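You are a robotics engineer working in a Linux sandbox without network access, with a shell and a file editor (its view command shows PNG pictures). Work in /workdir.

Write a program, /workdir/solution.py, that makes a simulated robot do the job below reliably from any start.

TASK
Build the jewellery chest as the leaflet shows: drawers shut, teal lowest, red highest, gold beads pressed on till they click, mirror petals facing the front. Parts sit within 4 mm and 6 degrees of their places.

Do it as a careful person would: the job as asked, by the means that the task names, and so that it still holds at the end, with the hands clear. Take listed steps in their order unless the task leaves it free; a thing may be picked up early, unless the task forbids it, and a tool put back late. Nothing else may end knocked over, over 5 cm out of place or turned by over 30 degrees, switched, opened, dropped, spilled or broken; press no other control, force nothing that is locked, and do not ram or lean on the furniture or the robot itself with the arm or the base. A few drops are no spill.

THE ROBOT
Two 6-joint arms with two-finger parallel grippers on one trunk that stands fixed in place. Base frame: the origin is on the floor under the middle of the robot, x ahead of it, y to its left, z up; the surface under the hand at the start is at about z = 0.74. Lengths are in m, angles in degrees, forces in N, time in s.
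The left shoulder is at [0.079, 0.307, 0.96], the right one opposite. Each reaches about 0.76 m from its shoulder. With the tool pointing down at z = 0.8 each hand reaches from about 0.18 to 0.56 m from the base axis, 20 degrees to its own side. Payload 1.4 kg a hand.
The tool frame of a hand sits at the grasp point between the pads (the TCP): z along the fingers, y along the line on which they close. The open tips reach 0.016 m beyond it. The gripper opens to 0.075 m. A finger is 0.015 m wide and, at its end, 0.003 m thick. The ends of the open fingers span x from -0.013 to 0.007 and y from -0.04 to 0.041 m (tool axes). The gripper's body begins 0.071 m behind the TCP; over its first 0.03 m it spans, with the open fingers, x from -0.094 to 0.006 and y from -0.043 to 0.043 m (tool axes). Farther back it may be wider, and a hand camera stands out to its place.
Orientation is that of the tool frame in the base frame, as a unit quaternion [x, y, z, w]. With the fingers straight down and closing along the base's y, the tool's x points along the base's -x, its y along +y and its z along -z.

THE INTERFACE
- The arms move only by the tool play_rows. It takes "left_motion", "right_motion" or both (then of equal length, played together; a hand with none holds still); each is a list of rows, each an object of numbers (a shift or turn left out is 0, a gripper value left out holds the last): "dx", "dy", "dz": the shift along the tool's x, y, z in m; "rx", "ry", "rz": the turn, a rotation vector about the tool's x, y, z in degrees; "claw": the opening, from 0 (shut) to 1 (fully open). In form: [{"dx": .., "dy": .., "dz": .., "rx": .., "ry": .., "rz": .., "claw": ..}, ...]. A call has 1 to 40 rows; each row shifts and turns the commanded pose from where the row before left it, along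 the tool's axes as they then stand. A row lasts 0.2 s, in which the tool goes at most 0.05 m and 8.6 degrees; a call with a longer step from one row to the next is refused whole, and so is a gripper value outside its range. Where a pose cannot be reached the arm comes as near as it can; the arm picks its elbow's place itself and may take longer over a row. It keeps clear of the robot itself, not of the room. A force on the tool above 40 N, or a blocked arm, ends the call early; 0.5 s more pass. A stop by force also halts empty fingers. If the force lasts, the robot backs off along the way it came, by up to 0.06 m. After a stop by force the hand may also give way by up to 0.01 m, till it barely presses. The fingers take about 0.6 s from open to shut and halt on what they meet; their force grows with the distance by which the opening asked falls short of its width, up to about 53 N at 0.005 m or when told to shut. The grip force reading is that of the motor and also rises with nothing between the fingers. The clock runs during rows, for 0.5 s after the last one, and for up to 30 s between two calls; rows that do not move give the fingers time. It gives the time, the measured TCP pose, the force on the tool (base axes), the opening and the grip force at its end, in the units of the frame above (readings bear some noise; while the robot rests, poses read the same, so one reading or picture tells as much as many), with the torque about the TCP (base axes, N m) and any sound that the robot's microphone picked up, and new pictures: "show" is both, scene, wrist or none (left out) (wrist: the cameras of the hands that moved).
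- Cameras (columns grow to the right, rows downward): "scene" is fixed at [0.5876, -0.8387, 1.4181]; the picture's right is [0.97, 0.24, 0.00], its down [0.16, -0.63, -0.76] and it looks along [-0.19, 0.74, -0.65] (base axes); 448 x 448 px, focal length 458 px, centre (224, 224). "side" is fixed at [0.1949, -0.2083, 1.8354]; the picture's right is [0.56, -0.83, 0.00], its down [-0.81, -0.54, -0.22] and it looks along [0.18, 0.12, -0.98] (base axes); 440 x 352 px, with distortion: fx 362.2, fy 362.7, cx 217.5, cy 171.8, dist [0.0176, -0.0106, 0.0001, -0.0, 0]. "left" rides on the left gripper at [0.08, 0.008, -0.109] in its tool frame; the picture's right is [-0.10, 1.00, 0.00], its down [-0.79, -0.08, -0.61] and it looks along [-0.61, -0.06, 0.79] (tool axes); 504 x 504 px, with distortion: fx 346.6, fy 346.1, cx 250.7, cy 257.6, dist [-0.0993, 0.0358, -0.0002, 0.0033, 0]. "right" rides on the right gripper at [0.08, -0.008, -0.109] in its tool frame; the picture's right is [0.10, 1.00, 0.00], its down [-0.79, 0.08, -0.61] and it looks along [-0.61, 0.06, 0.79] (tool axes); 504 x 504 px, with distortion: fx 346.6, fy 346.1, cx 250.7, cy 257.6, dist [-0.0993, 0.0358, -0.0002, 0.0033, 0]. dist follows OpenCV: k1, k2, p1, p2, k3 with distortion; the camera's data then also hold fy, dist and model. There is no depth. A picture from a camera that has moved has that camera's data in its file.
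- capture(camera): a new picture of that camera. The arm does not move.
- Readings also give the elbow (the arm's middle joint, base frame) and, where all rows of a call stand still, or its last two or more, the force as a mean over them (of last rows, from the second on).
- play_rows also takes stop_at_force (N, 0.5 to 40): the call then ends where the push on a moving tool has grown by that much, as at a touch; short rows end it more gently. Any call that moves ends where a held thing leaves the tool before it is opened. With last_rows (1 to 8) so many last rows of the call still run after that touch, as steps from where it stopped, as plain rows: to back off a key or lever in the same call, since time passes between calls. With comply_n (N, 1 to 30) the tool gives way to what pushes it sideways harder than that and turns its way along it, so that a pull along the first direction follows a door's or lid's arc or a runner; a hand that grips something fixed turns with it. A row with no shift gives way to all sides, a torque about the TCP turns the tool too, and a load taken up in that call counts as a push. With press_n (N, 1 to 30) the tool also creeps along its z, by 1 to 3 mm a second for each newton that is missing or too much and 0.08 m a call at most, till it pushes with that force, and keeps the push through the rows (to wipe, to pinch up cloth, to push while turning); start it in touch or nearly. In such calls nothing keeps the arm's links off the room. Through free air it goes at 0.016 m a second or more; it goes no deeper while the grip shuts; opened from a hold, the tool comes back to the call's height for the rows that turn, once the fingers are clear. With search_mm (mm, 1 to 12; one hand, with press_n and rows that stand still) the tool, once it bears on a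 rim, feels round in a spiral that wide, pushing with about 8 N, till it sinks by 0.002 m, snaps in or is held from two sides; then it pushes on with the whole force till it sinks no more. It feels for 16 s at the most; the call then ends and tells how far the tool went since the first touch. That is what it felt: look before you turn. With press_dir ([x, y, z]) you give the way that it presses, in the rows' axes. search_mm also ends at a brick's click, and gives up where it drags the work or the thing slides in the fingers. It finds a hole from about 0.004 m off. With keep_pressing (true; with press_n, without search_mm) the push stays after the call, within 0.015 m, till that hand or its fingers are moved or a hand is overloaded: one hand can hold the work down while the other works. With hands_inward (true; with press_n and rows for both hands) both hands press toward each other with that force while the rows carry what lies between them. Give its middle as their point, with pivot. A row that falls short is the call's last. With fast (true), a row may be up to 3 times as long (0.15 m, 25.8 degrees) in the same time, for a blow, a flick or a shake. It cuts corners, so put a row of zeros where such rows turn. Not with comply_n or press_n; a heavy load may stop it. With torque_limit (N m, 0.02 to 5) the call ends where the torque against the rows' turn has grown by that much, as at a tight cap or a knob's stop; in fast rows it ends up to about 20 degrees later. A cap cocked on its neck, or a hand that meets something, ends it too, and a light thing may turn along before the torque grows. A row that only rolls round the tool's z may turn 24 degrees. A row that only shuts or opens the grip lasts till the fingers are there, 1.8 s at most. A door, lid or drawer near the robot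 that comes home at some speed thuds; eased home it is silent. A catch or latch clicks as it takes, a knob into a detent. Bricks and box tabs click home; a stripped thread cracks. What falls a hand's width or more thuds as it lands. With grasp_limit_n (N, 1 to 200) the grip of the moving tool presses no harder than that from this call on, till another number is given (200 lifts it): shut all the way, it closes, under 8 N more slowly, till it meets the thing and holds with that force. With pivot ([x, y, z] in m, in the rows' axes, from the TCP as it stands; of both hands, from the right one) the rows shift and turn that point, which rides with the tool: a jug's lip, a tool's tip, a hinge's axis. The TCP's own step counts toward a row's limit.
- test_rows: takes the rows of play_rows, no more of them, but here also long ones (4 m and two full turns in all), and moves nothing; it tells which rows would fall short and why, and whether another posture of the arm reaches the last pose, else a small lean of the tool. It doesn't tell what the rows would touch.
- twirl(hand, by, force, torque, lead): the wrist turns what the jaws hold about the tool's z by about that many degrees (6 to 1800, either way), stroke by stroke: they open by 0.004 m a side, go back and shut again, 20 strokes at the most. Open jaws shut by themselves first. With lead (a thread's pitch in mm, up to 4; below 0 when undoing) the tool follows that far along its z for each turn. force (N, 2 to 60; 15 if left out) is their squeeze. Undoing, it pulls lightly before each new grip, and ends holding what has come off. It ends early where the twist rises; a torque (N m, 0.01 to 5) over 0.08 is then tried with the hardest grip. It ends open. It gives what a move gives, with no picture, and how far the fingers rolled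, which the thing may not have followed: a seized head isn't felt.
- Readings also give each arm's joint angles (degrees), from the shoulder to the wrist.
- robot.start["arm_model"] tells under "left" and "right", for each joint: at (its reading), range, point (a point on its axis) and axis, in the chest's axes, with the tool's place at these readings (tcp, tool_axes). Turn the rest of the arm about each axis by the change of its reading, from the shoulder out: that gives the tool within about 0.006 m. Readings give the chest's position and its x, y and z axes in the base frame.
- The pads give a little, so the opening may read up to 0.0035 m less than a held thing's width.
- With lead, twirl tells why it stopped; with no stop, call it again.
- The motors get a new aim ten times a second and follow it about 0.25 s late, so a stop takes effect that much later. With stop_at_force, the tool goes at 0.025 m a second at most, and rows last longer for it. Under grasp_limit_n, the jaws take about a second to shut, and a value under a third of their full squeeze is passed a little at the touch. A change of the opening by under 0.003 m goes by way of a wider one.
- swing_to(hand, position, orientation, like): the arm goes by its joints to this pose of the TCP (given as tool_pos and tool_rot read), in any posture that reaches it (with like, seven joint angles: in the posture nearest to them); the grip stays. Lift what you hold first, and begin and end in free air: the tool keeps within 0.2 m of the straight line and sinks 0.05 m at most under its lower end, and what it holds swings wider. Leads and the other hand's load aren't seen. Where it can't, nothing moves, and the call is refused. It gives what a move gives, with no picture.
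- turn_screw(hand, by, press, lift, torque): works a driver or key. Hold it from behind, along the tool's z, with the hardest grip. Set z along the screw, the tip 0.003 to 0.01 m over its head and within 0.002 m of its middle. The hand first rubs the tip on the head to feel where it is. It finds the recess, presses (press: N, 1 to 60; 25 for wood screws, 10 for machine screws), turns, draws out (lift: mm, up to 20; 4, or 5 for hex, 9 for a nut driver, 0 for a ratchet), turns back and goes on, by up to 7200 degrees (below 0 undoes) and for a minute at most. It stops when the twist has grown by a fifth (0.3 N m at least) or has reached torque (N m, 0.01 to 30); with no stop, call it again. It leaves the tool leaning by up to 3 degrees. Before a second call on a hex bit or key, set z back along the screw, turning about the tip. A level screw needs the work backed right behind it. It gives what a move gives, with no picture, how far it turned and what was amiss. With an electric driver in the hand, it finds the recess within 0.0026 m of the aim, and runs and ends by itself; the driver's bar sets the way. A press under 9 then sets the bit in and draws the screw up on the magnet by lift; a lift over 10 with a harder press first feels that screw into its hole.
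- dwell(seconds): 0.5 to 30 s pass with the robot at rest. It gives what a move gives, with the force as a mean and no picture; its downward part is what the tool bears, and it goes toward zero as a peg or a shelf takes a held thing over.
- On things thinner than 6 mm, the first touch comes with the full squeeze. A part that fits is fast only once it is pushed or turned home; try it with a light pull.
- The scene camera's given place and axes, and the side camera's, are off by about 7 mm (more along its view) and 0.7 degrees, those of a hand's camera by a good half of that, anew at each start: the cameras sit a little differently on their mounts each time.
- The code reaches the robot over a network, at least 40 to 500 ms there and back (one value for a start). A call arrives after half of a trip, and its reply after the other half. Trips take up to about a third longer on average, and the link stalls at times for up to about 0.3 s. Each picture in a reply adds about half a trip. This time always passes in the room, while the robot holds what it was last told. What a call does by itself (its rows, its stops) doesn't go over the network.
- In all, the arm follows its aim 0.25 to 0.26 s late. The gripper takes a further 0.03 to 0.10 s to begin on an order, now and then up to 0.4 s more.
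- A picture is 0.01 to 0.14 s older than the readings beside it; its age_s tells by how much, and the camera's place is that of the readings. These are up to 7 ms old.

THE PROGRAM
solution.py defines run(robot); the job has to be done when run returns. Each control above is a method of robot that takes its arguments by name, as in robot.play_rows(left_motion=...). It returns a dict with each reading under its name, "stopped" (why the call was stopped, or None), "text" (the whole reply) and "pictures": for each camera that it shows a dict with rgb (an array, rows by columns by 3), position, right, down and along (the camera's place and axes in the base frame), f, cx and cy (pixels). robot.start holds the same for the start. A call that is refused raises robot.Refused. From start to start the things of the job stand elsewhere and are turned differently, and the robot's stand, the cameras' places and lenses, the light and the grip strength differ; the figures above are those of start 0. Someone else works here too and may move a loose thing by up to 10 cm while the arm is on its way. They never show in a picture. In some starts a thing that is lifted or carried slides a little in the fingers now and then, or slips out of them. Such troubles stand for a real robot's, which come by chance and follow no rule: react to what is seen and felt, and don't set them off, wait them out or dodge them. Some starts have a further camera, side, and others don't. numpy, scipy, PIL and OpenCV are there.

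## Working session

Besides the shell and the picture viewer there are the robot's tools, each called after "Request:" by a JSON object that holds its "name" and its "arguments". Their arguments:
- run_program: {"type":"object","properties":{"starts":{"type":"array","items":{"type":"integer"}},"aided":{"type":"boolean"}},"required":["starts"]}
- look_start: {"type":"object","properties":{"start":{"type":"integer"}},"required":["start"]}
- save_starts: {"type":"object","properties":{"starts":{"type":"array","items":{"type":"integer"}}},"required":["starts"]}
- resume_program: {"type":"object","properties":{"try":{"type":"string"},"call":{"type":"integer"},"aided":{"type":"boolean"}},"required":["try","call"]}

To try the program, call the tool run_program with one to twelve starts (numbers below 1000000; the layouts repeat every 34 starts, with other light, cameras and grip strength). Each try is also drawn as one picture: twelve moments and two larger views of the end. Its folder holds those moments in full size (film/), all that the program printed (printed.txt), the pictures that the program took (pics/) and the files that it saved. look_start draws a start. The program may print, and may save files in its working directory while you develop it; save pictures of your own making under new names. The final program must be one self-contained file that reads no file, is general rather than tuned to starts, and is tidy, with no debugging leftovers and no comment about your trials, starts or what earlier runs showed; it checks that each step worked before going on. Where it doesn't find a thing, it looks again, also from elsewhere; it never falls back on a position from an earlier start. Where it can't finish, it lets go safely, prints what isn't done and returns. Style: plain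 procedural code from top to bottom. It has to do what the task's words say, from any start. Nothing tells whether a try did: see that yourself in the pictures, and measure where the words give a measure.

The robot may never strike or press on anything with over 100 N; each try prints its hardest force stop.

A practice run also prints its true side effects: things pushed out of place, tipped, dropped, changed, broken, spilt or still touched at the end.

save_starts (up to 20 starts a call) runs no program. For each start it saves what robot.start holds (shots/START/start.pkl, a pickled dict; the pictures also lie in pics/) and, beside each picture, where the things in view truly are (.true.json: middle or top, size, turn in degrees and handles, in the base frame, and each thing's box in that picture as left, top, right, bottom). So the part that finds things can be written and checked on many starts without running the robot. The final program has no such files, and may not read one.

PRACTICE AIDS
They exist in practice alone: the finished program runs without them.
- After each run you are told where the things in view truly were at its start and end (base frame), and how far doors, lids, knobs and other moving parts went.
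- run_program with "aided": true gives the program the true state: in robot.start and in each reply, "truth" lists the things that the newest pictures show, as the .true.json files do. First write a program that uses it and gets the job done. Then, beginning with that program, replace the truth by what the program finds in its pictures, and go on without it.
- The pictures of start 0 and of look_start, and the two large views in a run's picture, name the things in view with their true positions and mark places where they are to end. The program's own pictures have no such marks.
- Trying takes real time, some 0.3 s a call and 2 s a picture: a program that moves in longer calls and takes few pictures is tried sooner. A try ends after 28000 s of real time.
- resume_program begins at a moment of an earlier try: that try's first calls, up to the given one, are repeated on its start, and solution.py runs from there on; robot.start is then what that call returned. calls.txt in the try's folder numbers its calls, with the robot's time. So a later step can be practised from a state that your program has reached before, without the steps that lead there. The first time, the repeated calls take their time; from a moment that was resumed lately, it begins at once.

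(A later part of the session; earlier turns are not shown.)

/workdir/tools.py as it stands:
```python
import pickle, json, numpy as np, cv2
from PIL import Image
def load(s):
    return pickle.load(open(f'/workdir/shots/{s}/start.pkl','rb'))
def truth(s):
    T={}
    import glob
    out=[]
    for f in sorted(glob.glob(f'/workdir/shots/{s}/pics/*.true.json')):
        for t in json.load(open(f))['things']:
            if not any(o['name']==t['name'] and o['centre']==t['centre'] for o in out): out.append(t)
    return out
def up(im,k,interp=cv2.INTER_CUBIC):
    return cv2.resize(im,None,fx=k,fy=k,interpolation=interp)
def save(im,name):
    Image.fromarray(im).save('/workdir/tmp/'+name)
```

View /workdir/tmp/all_scene.png

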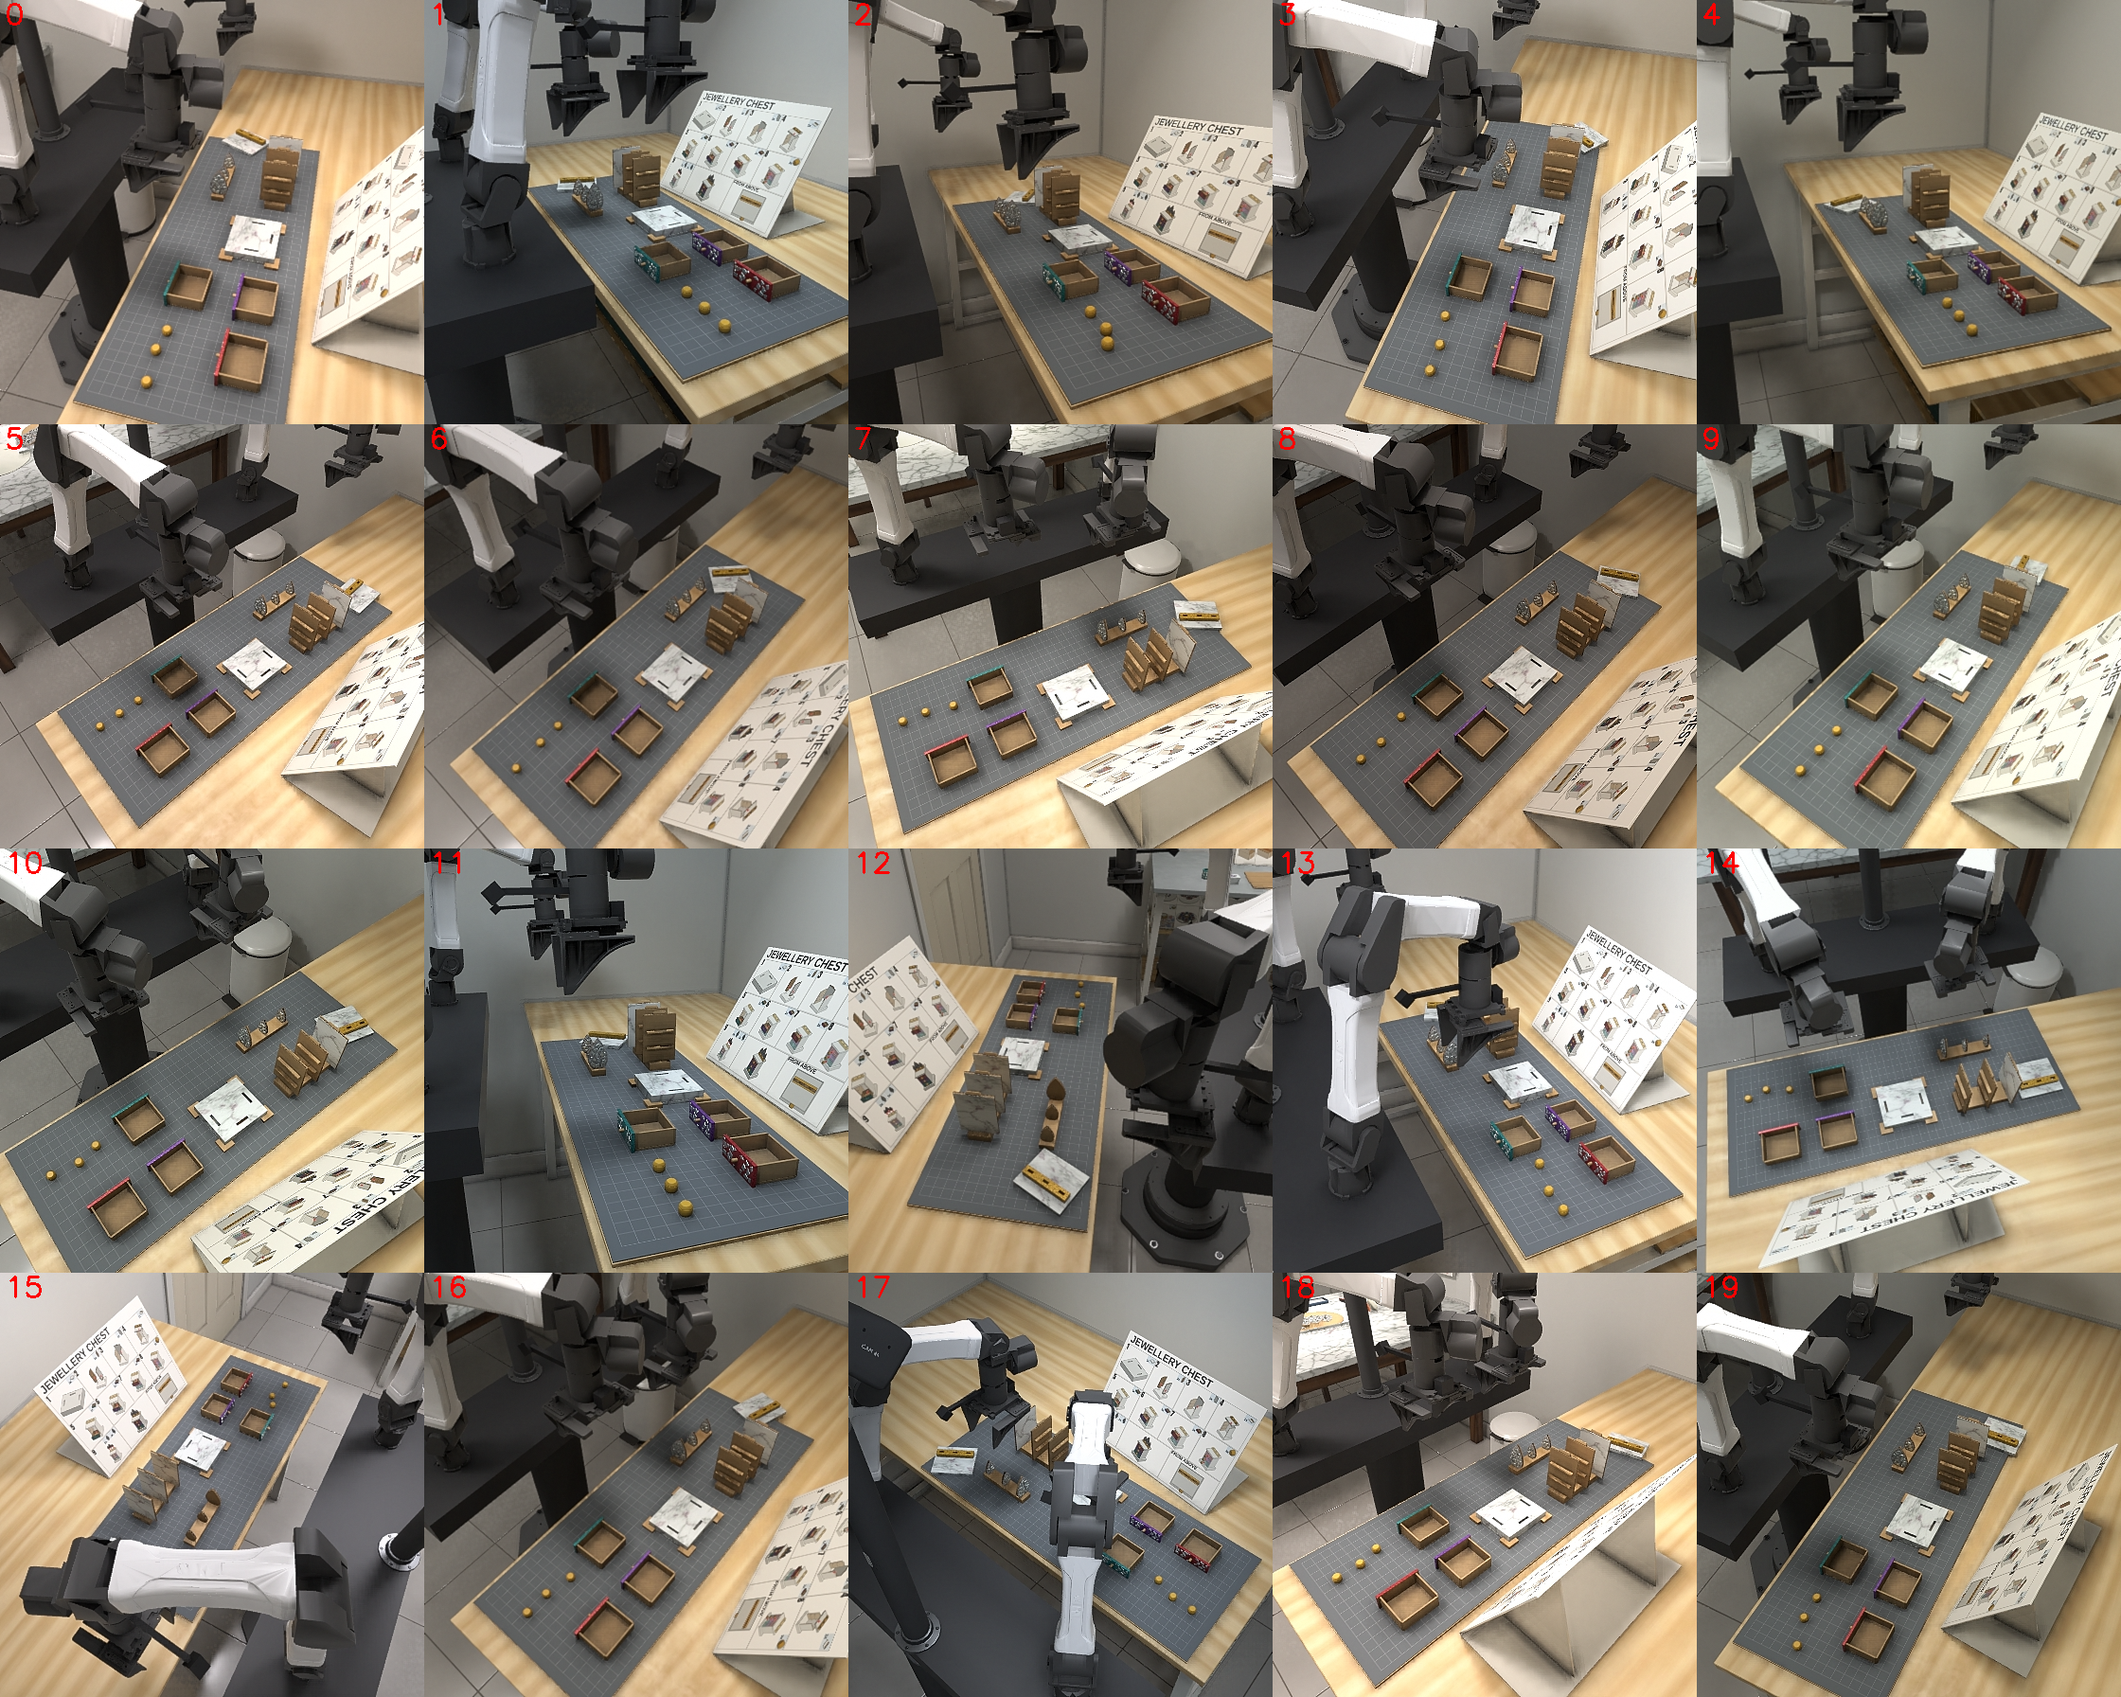

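```bash
cd /workdir; cat > kin.py <<'E'
import numpy as np
from scipy.spatial.transform import Rotation as Rot
J=[0,1,3,4,5,6]
def rv(v): return Rot.from_rotvec(v).as_matrix()
def Rx(a): return rv([np.radians(a),0,0])
def Ry(a): return rv([0,np.radians(a),0])
def Rz(a): return rv([0,0,np.radians(a)])
DOWN=np.diag([-1.,1,-1])
def ori(yaw=0,pitch=0,roll=0):
    "pitch>0: fingers point forward"
    return Rz(yaw)@Ry(-pitch)@Rx(roll)@DOWN
class Arm:
    def __init__(s,start,hand):
        m=start['arm_model'][hand]
        C=np.array(start['chest axes']).T; c=np.array(start['chest position'])
        s.at=np.array(m['at'])[J]; s.rng=np.array(m['range'])[J]
        s.pt=(np.array(m['point'])[J])@C.T+c
        ax=(np.array(m['axis'])[J])@C.T; s.ax=ax/np.linalg.norm(ax,axis=1)[:,None]
        s.tcp=C@np.array(m['tcp'])+c
        s.R=Rot.from_matrix(C@np.array(m['tool_axes']).T).as_matrix()
    def fk(s,q,jac=False):
        R=np.eye(3); t=np.zeros(3); P=[];A=[]
        for i in range(6):
            P.append(R@s.pt[i]+t); A.append(R@s.ax[i])
            Ri=rv(s.ax[i]*np.radians(q[i]-s.at[i]))
            t=R@(s.pt[i]-Ri@s.pt[i])+t; R=R@Ri
        p=R@s.tcp+t; Rt=R@s.R
        if jac:
            P=np.array(P);A=np.array(A)
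            return p,Rt,np.vstack([np.cross(A,p-P).T,A.T]),P
        return p,Rt
    def ik(s,p,R,q0=None,lim=True):
        q=np.array(s.at if q0 is None else q0,float)
        for it in range(100):
            pp,RR,Jm,_=s.fk(q,True)
            e=np.r_[p-pp,0.2*Rot.from_matrix(R@RR.T).as_rotvec()]
            if np.linalg.norm(e)<1e-5: break
            Jm=Jm*np.array([1,1,1,.2,.2,.2])[:,None]
            dq=np.linalg.solve(Jm.T@Jm+1e-4*np.eye(6),Jm.T@e)
            dq*=min(1,0.3/np.abs(dq).max())
            q=q+np.degrees(dq)
            if lim: q=np.clip(q,s.rng[:,0],s.rng[:,1])
        return q,np.linalg.norm(e)
E
cat > solution.py <<'E'
import sys; sys.path.insert(0,'/workdir')
import numpy as np
from kin import *
def run(robot):
    st=robot.start
    print([a for a in dir(robot) if not a.startswith('_')])
    cmd={h:(np.array(st[h+'_tool_pos']),Rot.from_quat(st[h+'_tool_rot']).as_matrix()) for h in('left','right')}
    def rep(h,r,tag=''):
        p,R=cmd[h]
        Rm=Rot.from_quat(r[h+'_tool_rot']).as_matrix()
        print(tag,h,'t',r['t'],'cmd',p.round(4),'err',((np.array(r[h+'_tool_pos'])-p)*1000).round(1),np.degrees(Rot.from_matrix(Rm@R.T).as_rotvec()).round(1),'F',r[h+'_contact_force'],'q',r[h+'_joint angles'],r['stopped'])
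    def go(h,p,R,show='wrist',claw=None):
        p0,R0=cmd[h]; p=np.array(p,float)
        w=Rot.from_matrix(R0.T@R).as_rotvec()
        n=int(max(1,np.ceil(np.linalg.norm(p-p0)/0.03),np.ceil(np.degrees(np.linalg.norm(w))/7)))
        rows=[]
        for i in range(n):
            d=(R0@rv(w*i/n)).T@(p-p0)/n; a=np.degrees(w/n)
            rows.append(dict(dx=d[0],dy=d[1],dz=d[2],rx=a[0],ry=a[1],rz=a[2]))
            if claw is not None: rows[-1]['claw']=claw
        rows+= [{}]*2
        r=robot.play_rows(**{h+'_motion':rows},show=show)
        cmd[h]=(p,R); rep(h,r)
        return r
    r=go('right',[0.35,-0.15,1.0],ori(0,0))
    print(r['text']); print(r.keys())
    for i in range(3):
        r=robot.play_rows(right_motion=[{}]); rep('right',r,'zero')
    for i in range(6):
        go('right',cmd['right'][0]+[0.001,0,0],ori(0,0),show='none')
    for i in range(6):
        go('right',cmd['right'][0]+[0,0.001,0],ori(0,0),show='none')
    for i in range(6):
        go('right',cmd['right'][0]+[0,0,0.001],ori(0,0),show='none')
    go('right',[0.55,-0.15,1.08],ori(0,40))
    go('right',[0.62,-0.26,1.05],ori(0,40))
    go('right',[0.62,-0.16,1.05],ori(0,40))
    go('right',[0.62,-0.06,1.05],ori(0,40))
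    go('right',[0.62,-0.06,0.97],ori(0,40))
    go('right',[0.62,-0.16,0.97],ori(0,40))
    go('right',[0.62,-0.26,0.97],ori(0,40))
    go('right',[0.62,-0.26,0.9],ori(0,30))
    go('right',[0.62,-0.16,0.9],ori(0,30))
    r=go('right',[0.52,-0.15,0.85],ori(0,0))
    r=robot.capture(camera='side'); print(r['text'],r.keys())
    r=robot.test_rows(right_motion=[dict(dx=-0.5)]); print(r)
E
cp solution.py tmp/exp1.py
```

```text
(no output)
```

Request:
{"name": "run_program", "arguments": {"starts": [0]}}

```text
start 0: the program ran to its end; ended at 43 s after 34 calls; force stops 0; side effects: none; picture: runs/003_start0/film.png
truly, at the start (base frame, m): chest side panel middle [0.53, -0.018, 0.816], turned 0.0 degrees; chest side panel middle [0.53, 0.04, 0.816], turned 0.0 degrees; chest back panel middle [0.53, 0.101, 0.816], turned 0.0 degrees; marble chest top middle [0.409, 0.253, 0.759], turned -28.0 degrees; teal chest drawer middle [0.403, -0.315, 0.765], turned -90.0 degrees; purple chest drawer middle [0.533, -0.315, 0.765], turned -90.0 degrees; red chest drawer middle [0.533, -0.445, 0.765], turned -90.0 degrees; tall crest petal middle [0.391, -0.016, 0.791], turned 0.0 degrees; short crest petal middle [0.39, 0.042, 0.779], turned 0.0 degrees; short crest petal middle [0.39, 0.1, 0.779], turned 0.0 degrees; gold drawer bead middle [0.395, -0.415, 0.755], turned -90.0 degrees; gold drawer bead middle [0.389, -0.456, 0.755], turned -72.0 degrees; gold drawer bead middle [0.395, -0.515, 0.755], turned -90.0 degrees; grey project board middle [0.455, -0.15, 0.753], turned -90.0 degrees; marble chest plinth middle [0.503, -0.15, 0.759], turned -90.0 degrees
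truly, at the end (base frame, m): chest side panel middle [0.53, -0.018, 0.816], turned 0.0 degrees; chest side panel middle [0.53, 0.04, 0.816], turned 0.0 degrees; chest back panel middle [0.53, 0.101, 0.816], turned 0.0 degrees; marble chest top middle [0.409, 0.253, 0.759], turned -28.0 degrees; teal chest drawer middle [0.403, -0.315, 0.765], turned -90.0 degrees; purple chest drawer middle [0.533, -0.315, 0.765], turned -90.0 degrees; red chest drawer middle [0.533, -0.445, 0.765], turned -90.0 degrees; tall crest petal middle [0.391, -0.016, 0.791], turned 0.0 degrees; short crest petal middle [0.39, 0.042, 0.779], turned 0.0 degrees; short crest petal middle [0.39, 0.1, 0.779], turned 0.0 degrees; gold drawer bead middle [0.395, -0.415, 0.755], turned -90.0 degrees; gold drawer bead middle [0.389, -0.456, 0.755], turned -72.0 degrees; gold drawer bead middle [0.395, -0.515, 0.755], turned -90.0 degrees; marble chest plinth middle [0.503, -0.15, 0.759], turned -90.0 degrees; grey project board middle [0.455, -0.15, 0.753], turned -90.0 degrees; chest leaflet middle [0.755, -0.167, 0.873], turned -94.0 degrees
03] err [-0.2 -0.3 -0.8] [0.3 0.  0.1] F [-0.1, -1.0, -1.6] q [24.5, 23.3, 0.0, 71.4, 85.3, 89.7, 24.4] None
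 right t 22.8 cmd [ 0.356 -0.144  1.004] err [ 0.  -0.2 -0.2] [ 0.5 -0.1  0.1] F [-1.0, 0.2, -0.6] q [24.5, 23.3, 0.0, 71.0, 85.5, 89.7, 24.4] None
 right t 24.0 cmd [ 0.356 -0.144  1.005] err [-0.3  0.   1.2] [ 0.5 -0.2  0.1] F [-0.1, -1.0, -0.1] q [24.5, 23.3, 0.0, 70.4, 86.0, 89.7, 24.4] None
 right t 25.2 cmd [ 0.356 -0.144  1.006] err [-0.2  0.   0.3] [ 0.5 -0.2  0.1] F [-1.2, 0.3, 0.2] q [24.5, 23.3, 0.0, 70.4, 86.0, 89.7, 24.4] None
 right t 27.6 cmd [ 0.55 -0.15  1.08] err [-3.  -0.2  2.2] [ 0.3  0.4 -0.1] F [-1.0, -1.0, -1.7] q [19.8, 35.8, 0.0, 38.9, 67.3, 102.3, 15.8] None
 right t 29.7 cmd [ 0.62 -0.26  1.05] err [-2.  -1.2 -5.1] [ 0.   0.5 -0.4] F [-2.8, -0.9, -0.7] q [4.6, 52.3, 0.0, 18.5, 69.7, 93.1, 3.8] None
 right t 30.5 cmd [ 0.62 -0.16  1.05] err [  -3.5 -100.7  -10. ] [-0.   1.5 -0.3] F [-1.0, -0.2, -1.1] q [4.7, 52.9, 0.0, 18.1, 70.5, 93.1, 3.8] None
 right t 31.7 cmd [ 0.62 -0.06  1.05] err [  -8.9 -161.9  -24.4] [-0.3  3.5  0.1] F [0.5, 0.4, -1.4] q [9.2, 56.7, 0.0, 13.2, 74.0, 95.6, 7.0] None
 right t 33.3 cmd [ 0.62 -0.06  0.97] err [  -2.7 -159.5   -3.1] [0.2 0.2 0.2] F [3.5, -1.1, 2.4] q [9.4, 40.8, 0.0, 58.4, 41.3, 95.7, 7.2] None
 right t 35.3 cmd [ 0.62 -0.16  0.97] err [  -5.1 -159.9   -6.5] [-0.   0.7 -0.3] F [1.0, 0.3, -0.8] q [-2.3, 38.6, 0.0, 62.6, 39.5, 88.7, -1.5] None
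 right t 37.1 cmd [ 0.62 -0.26  0.97] err [  -3.7 -158.3   -2.8] [-0.  -0.5 -0.3] F [-0.9, 1.0, -0.6] q [-13.8, 42.3, 0.0, 56.1, 41.9, 81.3, -10.3] None
 right t 38.7 cmd [ 0.62 -0.26  0.9 ] err [-3.300e+00 -1.596e+02 -1.000e-01] [ 0.3 -1.1 -0.3] F [-0.1, 0.1, 0.6] q [-13.3, 54.0, 0.0, 46.7, 49.0, 83.0, -11.1] None
 right t 40.5 cmd [ 0.62 -0.16  0.9 ] err [  -5.8 -158.    -6.9] [0.3 0.2 0.3] F [-1.7, -0.4, -0.8] q [-2.2, 49.7, 0.0, 55.7, 44.8, 88.5, -2.0] None
 right t 42.5 cmd [ 0.52 -0.15  0.85] err [  -3.4 -158.7   -1.8] [ 0.2 -0.5  0. ] F [0.0, 0.0, 0.0] q [-1.1, 59.1, 0.0, 46.1, 74.3, 89.8, -1.1] None
taken dict_keys(['stopped', 'text', 'taken', 'pictures'])
{'stopped': None, 'text': 'right hand would fall short: row 1 (row 1: joint 4 at its end (1 is at the shoulder); short by 0.479 m and 0.0 degrees; no clear posture reaches the last pose from here)', 'right hand would fall short': 'row 1 (row 1: joint 4 at its end (1 is at the shoulder); short by 0.479 m and 0.0 degrees; no clear posture reaches the last pose from here)', 'pictures': {}}
```

```bash
cd /workdir; ls runs/003_start0 runs/003_start0/pics; head -c 7000 runs/003_start0/printed.txt; cat runs/003_start0/calls.txt | cut -c1-200 | tail -16
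```

```text
runs/003_start0:
calls.txt
film
film.png
pics
printed.txt
solution.py

runs/003_start0/pics:
000_left.json
000_left.png
000_right.json
000_right.png
000_scene.json
000_scene.png
000_side.json
000_side.png
001_right.json
001_right.png
027_right.json
027_right.png
028_right.json
028_right.png
030_right.json
030_right.png
031_right.json
031_right.png
032_right.json
032_right.png
033_right.json
033_right.png
035_right.json
035_right.png
036_right.json
036_right.png
037_right.json
037_right.png
039_right.json
039_right.png
040_side.json
040_side.png
['Refused', 'start']
 right t 1.8 cmd [ 0.35 -0.15  1.  ] err [ 0.6 -0.1  0.1] [ 0.3 -0.2  0.2] F [-0.9, -1.7, -0.9] q [24.0, 21.1, 0.0, 74.9, 83.6, 89.7, 23.9] None
t: 1.8
left_tool_pos: [0.299, 0.404, 0.9706]
left_tool_rot: [-0.003, 1.0, 0.008, 0.002]
left_contact_force: [-0.5, -0.5, 0.3]
left_mean force: [0.07, 0.08, -0.04]
left_wrist_torque: [0.0, 0.01, 0.02]
left_finger_gap: 0.0751
left_finger_force: 0.0
left_joint angles: [-19.8, 6.0, 0.0, 100.4, 73.1, 90.8, -19.4]
left_elbow: [0.1061, 0.3162, 1.2227]
right_tool_pos: [0.3506, -0.1501, 1.0001]
right_tool_rot: [-0.002, 1.0, 0.003, 0.002]
right_contact_force: [-0.9, -1.7, -0.9]
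right_mean force: [-2.11, -0.99, -1.24]
right_wrist_torque: [0.03, -0.02, 0.0]
right_finger_gap: 0.0753
right_finger_force: 0.0
right_joint angles: [24.0, 21.1, 0.0, 74.9, 83.6, 89.7, 23.9]
right_elbow: [0.1646, -0.2533, 1.2058]
right joints allow a turn about the tool's z of: [90.0, -150.0]
chest position: [0.0, 0.0, 0.9601]
chest axes: [[1.0, 0.0, 0.0], [0.0, 1.0, 0.0], [0.0, 0.0, 1.0]]
dict_keys(['stopped', 'text', 't', 'left_tool_pos', 'left_tool_rot', 'left_contact_force', 'left_mean force', 'left_wrist_torque', 'left_finger_gap', 'left_finger_force', 'left_joint angles', 'left_elbow', 'right_tool_pos', 'right_tool_rot', 'right_contact_force', 'right_mean force', 'right_wrist_torque', 'right_finger_gap', 'right_finger_force', 'right_joint angles', 'right_elbow', "right joints allow a turn about the tool's z of", 'chest position', 'chest axes', 'pictures'])
zero right t 2.6 cmd [ 0.35 -0.15  1.  ] err [ 0.7 -0.1  0.1] [ 0.3 -0.2  0.2] F [-2.3, -0.2, -0.8] q [24.0, 21.1, 0.0, 74.9, 83.6, 89.7, 23.9] None
zero right t 3.4 cmd [ 0.35 -0.15  1.  ] err [ 0.7 -0.1  0.1] [ 0.3 -0.2  0.2] F [-1.8, -0.2, -0.9] q [24.0, 21.1, 0.0, 74.8, 83.6, 89.7, 23.9] None
zero right t 4.1 cmd [ 0.35 -0.15  1.  ] err [ 0.7 -0.1  0.1] [ 0.3 -0.2  0.2] F [-1.8, -0.9, -0.7] q [24.0, 21.1, 0.0, 74.8, 83.6, 89.7, 23.9] None
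 right t 5.3 cmd [ 0.351 -0.15   1.   ] err [ 0.5  0.1 -0.5] [ 0.3 -0.2  0.1] F [-0.7, 0.1, -0.8] q [24.0, 21.4, 0.0, 74.6, 83.6, 89.7, 23.8] None
 right t 6.5 cmd [ 0.352 -0.15   1.   ] err [-0.4 -0.1 -0.3] [ 0.3 -0.2  0.1] F [-0.2, -1.6, -0.8] q [23.9, 21.4, 0.0, 74.5, 83.7, 89.7, 23.8] None
 right t 7.7 cmd [ 0.353 -0.15   1.   ] err [-0.2  0.6  0. ] [ 0.3 -0.2  0.1] F [-0.5, 0.1, 0.3] q [24.0, 21.7, 0.0, 74.1, 83.9, 89.7, 23.9] None
 right t 8.8 cmd [ 0.354 -0.15   1.   ] err [-0.8  0.5 -0.5] [ 0.3 -0.1  0.1] F [-0.9, -0.6, -1.3] q [23.9, 21.9, 0.0, 74.0, 83.9, 89.7, 23.8] None
 right t 10.0 cmd [ 0.355 -0.15   1.   ] err [-1.1  0.6 -0.5] [ 0.3 -0.1  0.1] F [-1.5, -0.8, -0.9] q [23.9, 22.1, 0.0, 73.7, 84.0, 89.7, 23.8] None
 right t 11.2 cmd [ 0.356 -0.15   1.   ] err [0.1 1.7 0.6] [ 0.3 -0.2  0. ] F [0.3, -1.2, 0.1] q [23.9, 22.5, 0.0, 72.7, 84.3, 89.7, 23.8] None
 right t 12.3 cmd [ 0.356 -0.149  1.   ] err [-0.2  1.2  0.6] [ 0.3 -0.2  0.1] F [-0.5, -1.5, -1.3] q [24.0, 22.6, 0.0, 72.7, 84.4, 89.7, 23.9] None
 right t 13.5 cmd [ 0.356 -0.148  1.   ] err [-0.3  0.3  0.6] [ 0.3 -0.2  0.1] F [-0.8, -0.7, -0.4] q [24.0, 22.6, 0.0, 72.7, 84.4, 89.7, 23.9] None
 right t 14.7 cmd [ 0.356 -0.147  1.   ] err [ 0.2  0.3 -0.1] [ 0.3 -0.1  0.1] F [-1.1, -0.7, -0.8] q [24.1, 22.9, 0.0, 72.4, 84.5, 89.7, 24.0] None
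 right t 15.8 cmd [ 0.356 -0.146  1.   ] err [-0.2  0.2 -0.4] [ 0.3 -0.1  0.1] F [-0.7, -1.0, 0.8] q [24.3, 22.9, 0.0, 72.4, 84.4, 89.7, 24.2] None
 right t 17.0 cmd [ 0.356 -0.145  1.   ] err [0.1 0.1 0.3] [ 0.3 -0.1  0.1] F [-1.0, -0.4, -1.6] q [24.4, 23.1, 0.0, 72.0, 84.6, 89.7, 24.3] None
 right t 18.2 cmd [ 0.356 -0.144  1.   ] err [ 0.1 -0.8  0.3] [ 0.3 -0.1  0.1] F [-1.7, -0.6, -0.4] q [24.4, 23.1, 0.0, 72.0, 84.6, 89.7, 24.3] None
 right t 19.3 cmd [ 0.356 -0.144  1.001] err [ 0.4  0.1 -0.2] [ 0.3 -0.1  0.1] F [0.0, -0.9, -0.9] q [24.5, 23.3, 0.0, 71.7, 84.8, 89.7, 24.4] None
 right t 20.5 cmd [ 0.356 -0.144  1.002] err [ 0.5  0.  -0.1] [ 0.3 -0.2  0.1] F [-1.3, -0.1, 0.1] q [24.5, 23.3, 0.0, 71.4, 85.0, 89.7, 24.4] None
 right t 21.7 cmd [ 0.356 -0.144  1.003] err [-0.2 -0.3 -0.8] [0.3 0.  0.1] F [-0.1, -1.0, -1.6] q [24.5, 23.3, 0.0, 71.4, 85.3, 89.7, 24.4] None
 right t 22.8 cmd [ 0.356 -0.144  1.004] err [ 0.  -0.2 -0.2] [ 0.5 -0.1  0.1] F [-1.0, 0.2, -0.6] q [24.5, 23.3, 0.0, 71.0, 85.5, 89.7, 24.4] None
 right t 24.0 cmd [ 0.356 -0.144  1.005] err [-0.3  0.   1.2] [ 0.5 -0.2  0.1] F [-0.1, -1.0, -0.1] q [24.5, 23.3, 0.0, 70.4, 86.0, 89.7, 24.4] None
 right t 25.2 cmd [ 0.356 -0.144  1.006] err [-0.2  0.   0.3] [ 0.5 -0.2  0.1] F [-1.2, 0.3, 0.2] q [24.5, 23.3, 0.0, 70.4, 86.0, 89.7, 24.4] None
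 right t 27.6 cmd [ 0.55 -0.15  1.08] err [-3.  -0.2  2.2] [ 0.3  0.4 -0.1] F [-1.0, -1.0, -1.7] q [19.8, 35.8, 0.0, 38.9, 67.3, 102.3, 15.8] None
 right t 29.7 cmd [ 0.62 -0.26  1.05] err [-2.  -1.2 -5.1] [ 0.   0.5 -0.4] F [-2.8, -0.9, -0.7] q [4.6, 52.3, 0.0, 18.5, 69.7, 93.1, 3.8] None
 right t 30.5 cmd [ 0.62 -0.16  1.05] err [  -3.5 -100.7  -10. ] [-0.   1.5 -0.3] F [-1.0, -0.2, -1.1] q [4.7, 52.9, 0.0, 18.1, 70.5, 93.1, 3.8] None
 right t 31.7 cmd [ 0.62 -0.06  1.05] err [  -8.9 -161.9  -24.4] [-0.3  3.5  0.1] F [0.5, 0.4, -1.4] q [9.2, 56.7, 0.0, 13.2, 74.0, 95.6, 7.0] None
 right t 33.3 cmd [ 0.62 -0.06  0.97] err [  -2.7 -159.5   -3.1] [0.2 0.2 0.2] F [3.5, -1.1, 2.4] q [9.4, 40.8, 0.0, 58.4, 41.3, 95.7, 7.2] None
 right t 35.3 cmd [ 0.62 -0.16  0.97] err [  -5.1 -159.9   -6.5] [-0.   0.7 -0.3] F [1.0, 0.3, -0.8] q [-2.3, 38.6, 0.0, 62.6, 39.5, 88.7, -1.5] None
 right t 37.1 cmd [ 0.62 -0.26  0.97] err [  -3.7 -158.3   -2.8] [-0.  -0.5 -0.3] F [-0.9, 1.0, -0.6] q [-13.8, 42.3, 0.0, 56.1, 41.9, 81.3, -10.3] None
 right t 38.7 cmd [ 0.62 -0.26  0.9 ] err [-3.300e+00 -1.596e+02 -1.000e-01] [ 0.3 -1.1 -0.3] F [-0.1, 0.1, 0.6] q [-13.3, 54.0, 0.0, 46.7, 49.0, 83.0, -11.1] None
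 right t 40.5 cmd [ 0.62 -0.16  0.9 ] err [  -5.8 -158.    -6.9] [0.3 0.2 0.3] F [-1.7, -0.4, -0.8] q [-2.2, 49.7, 0.0, 55.7, 44.8, 88.5, -2.0] None
 right t 42.5 cmd [ 0.52 -0.15  0.85] err [  -3.4 -158.7   -1.8] [ 0.2 -0.5  0. ] F [0.0, 0.0, 0.0] q [-1.1, 59.1, 0.0, 46.1, 74.3, 89.8, -1.1] None
taken dict_keys(['stopped', 'text', 'taken', 'pictures'])
{'stopped': None, 'text': 'right hand would fall short: row 1 (row 1: joint 4 at its end (1 is at the shoulder); short by 0.479 m and 0.0 degrees; no clear posture reaches the last pose from here)', 'right hand would fall short': 'row 1 (row 1: joint 4 at its end (1 is at the shoulder); short by 0.479 m and 0.0 degrees; no clear posture reaches the last pose from here)', 'pictures': {}}
19 21.7 s play_rows
20 22.8 s play_rows
21 24.0 s play_rows
22 25.2 s play_rows
23 27.6 s play_rows
24 29.7 s play_rows
25 30.5 s play_rows
26 31.7 s play_rows
27 33.3 s play_rows
28 35.3 s play_rows
29 37.1 s play_rows
30 38.7 s play_rows
31 40.5 s play_rows
32 42.5 s play_rows
33 42.6 s capture
34 42.7 s test_rows
```

```bash
cd /workdir; python3 -c "
from tools import *
ims=[np.array(Image.open(f'runs/003_start0/pics/{n:03d}_right.png').convert('RGB'))[::-1,::-1] for n in (27,28,31,32,33,36)]
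save(np.vstack([np.hstack(ims[:3]),np.hstack(ims[3:])]),'a.png')"
```

```text
(no output)
```

View /workdir/tmp/a.png

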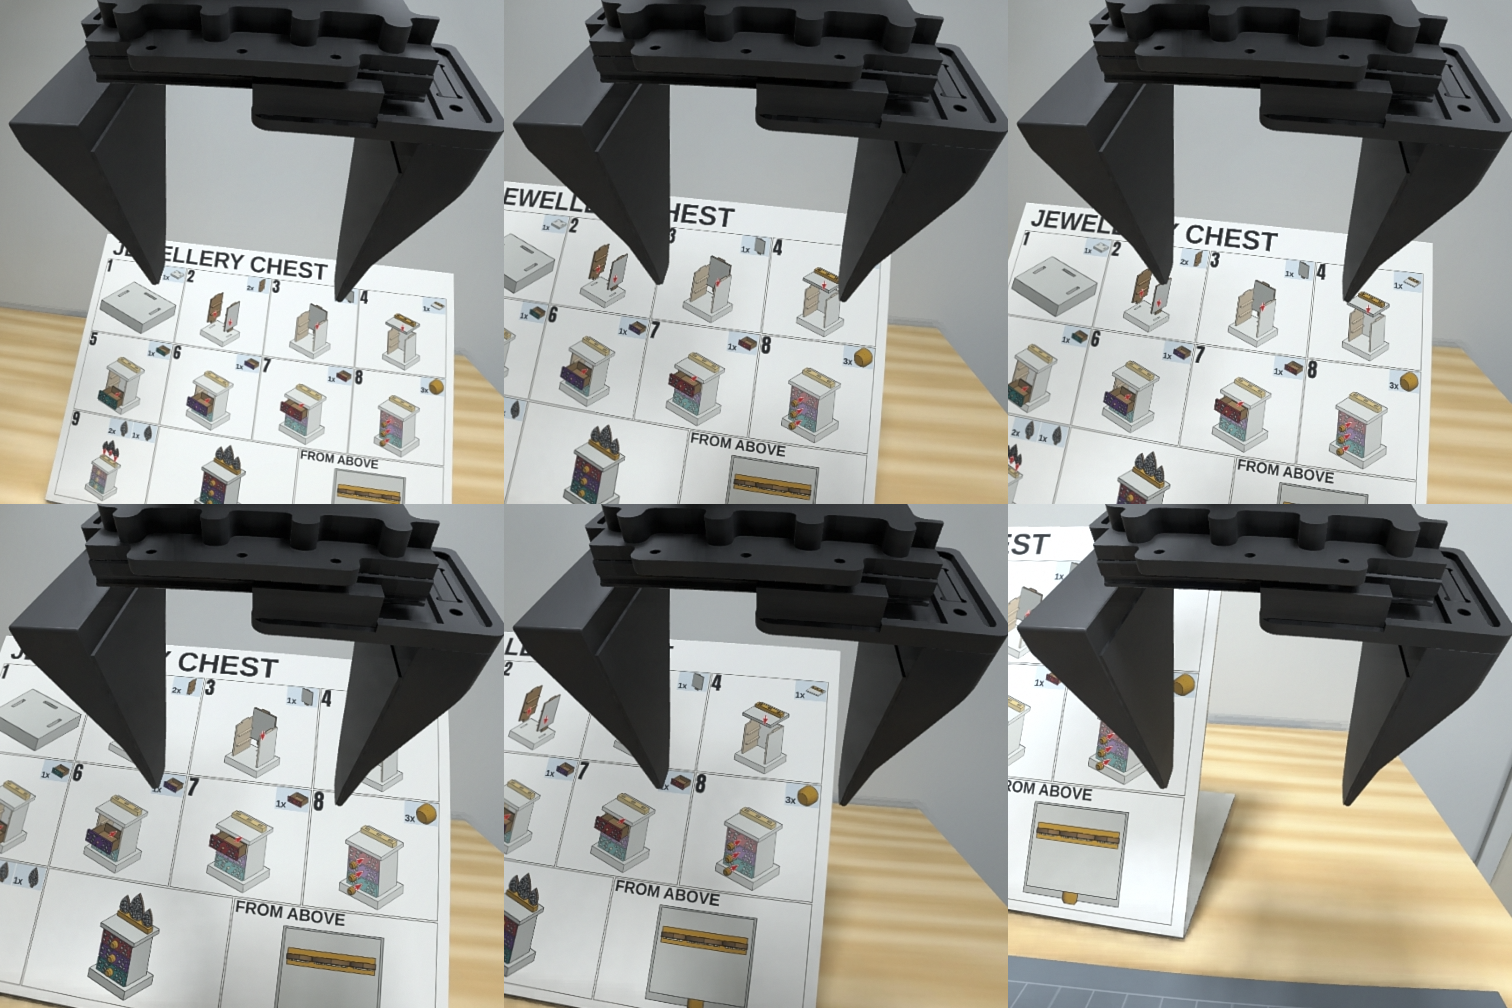

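```bash
cd /workdir; cat > xlib.py <<'E'
import numpy as np, pickle, os
from kin import *
class X:
    def __init__(s,robot):
        s.robot=robot; st=robot.start; s.r=st; s.log=[]
        s.cmd={h:s.meas(h) for h in('left','right')}
    def meas(s,h): return np.array(s.r[h+'_tool_pos']),Rot.from_quat(s.r[h+'_tool_rot']).as_matrix()
    def rep(s,h,tag=''):
        p,R=s.cmd[h]; r=s.r; pm,Rm=s.meas(h)
        print(len(s.log)-1,tag,h,'t',r['t'],'cmd',p.round(4),'err',((pm-p)*1000).round(1),np.degrees(Rot.from_matrix(Rm@R.T).as_rotvec()).round(1),'F',r[h+'_contact_force'],'gap',r[h+'_finger_gap'],'q',r[h+'_joint angles'],r['stopped'],[l for l in r['text'].split('\n') if not l.startswith(('left_','right_','t:','chest','left joints','right joints'))])
    def go(s,h,p,R,show='wrist',claw=None,v=0.03,tag='',still=2,**kw):
        p0,R0=s.cmd[h]; p=np.array(p,float)
        w=Rot.from_matrix(R0.T@R).as_rotvec()
        n=int(max(1,np.ceil(np.linalg.norm(p-p0)/v),np.ceil(np.degrees(np.linalg.norm(w))/7)))
        rows=[]
        for i in range(n):
            d=(R0@rv(w*i/n)).T@(p-p0)/n; a=np.degrees(w/n)
            rows.append(dict(dx=d[0],dy=d[1],dz=d[2],rx=a[0],ry=a[1],rz=a[2]))
            if claw is not None: rows[-1]['claw']=claw
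        rows+= [{}]*still
        s.r=s.robot.play_rows(**{h+'_motion':rows},show=show,**kw)
        s.cmd[h]=(p,R)
        s.log.append((h,tag,s.cmd[h],s.r)); s.rep(h,tag)
        if s.r['stopped'] or 'short' in s.r['text']: s.cmd[h]=s.meas(h)
        return s.r
    def dump(s,name='log.pkl'):
        pickle.dump((s.robot.start,s.log),open(name,'wb'))
E
cat > solution.py <<'E'
import sys; sys.path.insert(0,'/workdir')
from xlib import *
def run(robot):
    x=X(robot); go=x.go
    R='right';L='left'
    go(R,[0.56,-0.15,0.88],ori(0,0))
    go(R,[0.54,-0.15,0.82],ori(0,0))
    go(R,[0.50,-0.15,0.81],ori(0,0))
    go(R,[0.46,-0.15,0.80],ori(0,20))
    go(R,[0.45,-0.15,0.85],ori(0,0))
    go(R,[0.50,-0.17,0.81],ori(80,0))
    go(R,[0.53,-0.10,0.83],ori(80,20))
    go(R,[0.53,-0.07,0.87],ori(80,30))
    go(R,[0.53,-0.07,0.93],ori(80,20))
    go(R,[0.53,0.01,0.93],ori(80,0))
    go(R,[0.53,0.07,0.93],ori(80,0))
    go(R,[0.55,0.01,0.93],ori(10,0))
    go(R,[0.47,0.01,0.90],ori(10,20))
    go(R,[0.40,0.02,0.88],ori(10,0))
    go(R,[0.39,-0.02,0.87],ori(80,0))
    go(R,[0.39,-0.06,0.81],ori(80,20))
    go(R,[0.39,-0.10,0.9],ori(0,0))
    go(R,[0.42,-0.315,0.83],ori(0,0))
    go(R,[0.37,-0.315,0.81],ori(0,15))
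    go(R,[0.41,-0.315,0.81],ori(-80,0))
    go(R,[0.41,-0.37,0.81],ori(-80,0))
    go(R,[0.41,-0.46,0.79],ori(0,0))
    go(R,[0.35,-0.35,0.97],ori(0,0))
    go(L,[0.43,0.253,0.86],ori(0,0))
    go(L,[0.42,0.253,0.81],ori(-28,0))
    go(L,[0.42,0.24,0.81],ori(-110,0))
    go(L,[0.53,0.18,0.86],ori(-80,20))
    go(L,[0.53,0.16,0.93],ori(-80,20))
    go(L,[0.53,0.07,0.93],ori(-80,0))
    go(L,[0.39,0.14,0.83],ori(-80,20))
    go(L,[0.39,0.14,0.93],ori(0,0))
    go(L,[0.46,0.1,0.90],ori(0,20))
    x.dump()
E
cp solution.py tmp/exp2.py
```

```text
(no output)
```

Request:
{"name": "run_program", "arguments": {"starts": [0]}}

```text
start 0: the program ran to its end; ended at 65 s after 32 calls; force stops 0; side effects: none; picture: runs/004_start0/film.png
truly, at the start (base frame, m): chest side panel middle [0.53, -0.018, 0.816], turned 0.0 degrees; chest side panel middle [0.53, 0.04, 0.816], turned 0.0 degrees; chest back panel middle [0.53, 0.101, 0.816], turned 0.0 degrees; marble chest top middle [0.409, 0.253, 0.759], turned -28.0 degrees; teal chest drawer middle [0.403, -0.315, 0.765], turned -90.0 degrees; purple chest drawer middle [0.533, -0.315, 0.765], turned -90.0 degrees; red chest drawer middle [0.533, -0.445, 0.765], turned -90.0 degrees; tall crest petal middle [0.391, -0.016, 0.791], turned 0.0 degrees; short crest petal middle [0.39, 0.042, 0.779], turned 0.0 degrees; short crest petal middle [0.39, 0.1, 0.779], turned 0.0 degrees; gold drawer bead middle [0.395, -0.415, 0.755], turned -90.0 degrees; gold drawer bead middle [0.389, -0.456, 0.755], turned -72.0 degrees; gold drawer bead middle [0.395, -0.515, 0.755], turned -90.0 degrees; grey project board middle [0.455, -0.15, 0.753], turned -90.0 degrees; marble chest plinth middle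 [0.503, -0.15, 0.759], turned -90.0 degrees
truly, at the end (base frame, m): chest side panel middle [0.53, -0.018, 0.816], turned 0.0 degrees; chest side panel middle [0.53, 0.04, 0.816], turned 0.0 degrees; chest back panel middle [0.53, 0.101, 0.816], turned 0.0 degrees; marble chest top middle [0.409, 0.253, 0.759], turned -28.0 degrees; teal chest drawer middle [0.403, -0.315, 0.765], turned -90.0 degrees; purple chest drawer middle [0.533, -0.315, 0.765], turned -90.0 degrees; red chest drawer middle [0.533, -0.445, 0.765], turned -90.0 degrees; tall crest petal middle [0.391, -0.016, 0.791], turned 0.0 degrees; short crest petal middle [0.39, 0.042, 0.779], turned 0.0 degrees; short crest petal middle [0.39, 0.1, 0.779], turned 0.0 degrees; gold drawer bead middle [0.395, -0.415, 0.755], turned -90.0 degrees; gold drawer bead middle [0.389, -0.456, 0.755], turned -72.0 degrees; gold drawer bead middle [0.395, -0.515, 0.755], turned -90.0 degrees; grey project board middle [0.455, -0.15, 0.753], turned -90.0 degrees; marble chest plinth middle [0.503, -0.15, 0.759], turned -90.0 degrees; chest leaflet middle [0.755, -0.167, 0.873], turned -94.0 degrees
  2.1 -0.1] F [-2.6, 1.1, -0.3] gap 0.0753 q [-2.3, 34.8, 0.0, 92.1, 55.2, 91.6, -2.2] None []
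18  right t 34.6 cmd [ 0.37  -0.315  0.81 ] err [-11.7  -7.1   8.9] [-1.7  2.4 -0.3] F [0.7, 0.6, 0.0] gap 0.0753 q [-3.2, 14.9, 0.0, 125.9, 26.5, 91.0, -3.2] None []
19  right t 38.0 cmd [ 0.41  -0.315  0.81 ] err [-12.   -6.5   8.4] [-2.2  1.7  0.4] F [-0.5, 0.7, -0.7] gap 0.0753 q [-9.5, 27.8, 0.0, 108.0, 45.4, 92.3, 70.2] None []
20  right t 39.4 cmd [ 0.41 -0.37  0.81] err [-12.5  -5.3  10.8] [-2.1  1.6 -0.2] F [-0.6, 0.5, 0.6] gap 0.0753 q [-17.8, 29.7, 0.0, 104.3, 47.0, 92.5, 62.3] None []
21  right t 42.8 cmd [ 0.41 -0.46  0.79] err [-13.   -5.8  11.9] [-1.7  1.9 -0.1] F [-2.4, 1.5, 0.8] gap 0.0753 q [-22.6, 41.9, 0.0, 89.3, 49.9, 92.3, -22.5] None []
22  right t 45.4 cmd [ 0.35 -0.35  0.97] err [-7.5 -5.3  7.3] [-1.6  2.4  0. ] F [-0.8, -0.3, -0.1] gap 0.0753 q [-8.7, 14.9, 0.0, 88.8, 78.5, 91.9, -8.6] None []
23  left t 48.0 cmd [0.43  0.253 0.86 ] err [-1.   0.   0.9] [-0.1 -0.1  0.1] F [-0.4, 0.1, -0.2] gap 0.0751 q [6.5, 35.7, 0.0, 84.9, 59.3, 89.9, 6.6] None []
24  left t 49.8 cmd [0.42  0.253 0.81 ] err [0.7 0.3 2.2] [-0.2 -0.3  0.2] F [0.5, 0.2, -0.7] gap 0.0751 q [9.5, 37.4, 0.0, 93.9, 48.3, 89.9, -18.3] None []
25  left t 53.3 cmd [0.42 0.24 0.81] err [ 0.2  1.5 -2.4] [0.1 0.3 0.5] F [-1.9, 0.2, 0.4] gap 0.0751 q [16.2, 29.9, 0.0, 107.9, 42.5, 90.0, -93.3] None []
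26  left t 55.5 cmd [0.53 0.18 0.86] err [-0.7 -0.7 -0.3] [ 0.3  0.  -0.3] F [-4.0, 0.7, -1.2] gap 0.0751 q [12.8, 48.6, 0.0, 62.1, 61.4, 71.9, -66.2] None []
27  left t 57.1 cmd [0.53 0.16 0.93] err [2.6 0.5 0.7] [-0.2 -0.3  0. ] F [2.6, -0.7, 1.4] gap 0.0751 q [14.8, 51.4, 0.0, 40.8, 78.8, 71.8, -63.8] None []
28  left t 58.1 cmd [0.53 0.07 0.93] err [-5.7 68.8 -7.3] [-14.4  -0.7   0.1] F [-1.2, 0.7, -0.1] gap 0.0751 q [19.0, 61.3, 0.0, 23.6, 89.7, 76.6, -60.2] None ['left hand out of reach, approached as far as the arm can: row 1 (row 1: joint 4 at its end (1 is at the shoulder); short by 0.007 m and 2.0 degrees)']
29  left t 60.3 cmd [0.39 0.14 0.83] err [ 6.2 -0.2  4.8] [-0.4 -3.3  0.2] F [-3.5, 0.8, -0.6] gap 0.0751 q [23.9, 21.8, 0.0, 112.5, 31.0, 74.5, -54.4] None []
30  left t 63.7 cmd [0.39 0.14 0.93] err [ 3.  -4.2  1.9] [-0.5 -2.1 -0.5] F [-1.4, 0.4, -0.4] gap 0.0751 q [23.7, 29.7, 0.0, 77.7, 70.5, 90.4, 23.3] None []
31  left t 65.3 cmd [0.46 0.1  0.9 ] err [ 4.5 -1.7  7.8] [-0.2 -1.7  0.1] F [-0.8, -0.6, 0.8] gap 0.0751 q [27.6, 31.7, 0.0, 80.3, 48.4, 99.6, 26.0] None []
```

Request:
{"name": "look_start", "arguments": {"start": 1}}

```text
t: 0.0
left_tool_pos: [0.2696, 0.0391, 0.9704]
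left_tool_rot: [0.002, 1.0, -0.004, -0.001]
left_contact_force: [0.4, 0.8, -0.3]
left_wrist_torque: [-0.01, 0.0, -0.02]
left_finger_gap: 0.0749
left_finger_force: 0.0
left_joint angles: [45.6, 20.1, 0.0, 83.0, 76.6, 89.6, 45.4]
left_elbow: [0.1363, 0.2217, 1.2086]
right_tool_pos: [0.3233, -0.2261, 1.0294]
right_tool_rot: [0.0, 1.0, 0.003, 0.002]
right_contact_force: [-0.5, -0.4, 0.5]
right_wrist_torque: [0.01, 0.0, -0.03]
right_finger_gap: 0.075
right_finger_force: 0.1
right_joint angles: [13.4, 10.4, 0.0, 81.9, 87.5, 89.8, 13.4]
right_elbow: [0.1289, -0.2845, 1.2211]
chest position: [0.0, -0.0, 0.9599]
chest axes: [[1.0, 0.0, 0.0], [0.0, 1.0, 0.0], [0.0, 0.0, 1.0]]
pictures: runs/005_start1/pics/000_scene.png, runs/005_start1/pics/000_right.png, runs/005_start1/pics/000_left.png, runs/005_start1/pics/000_side.png
```

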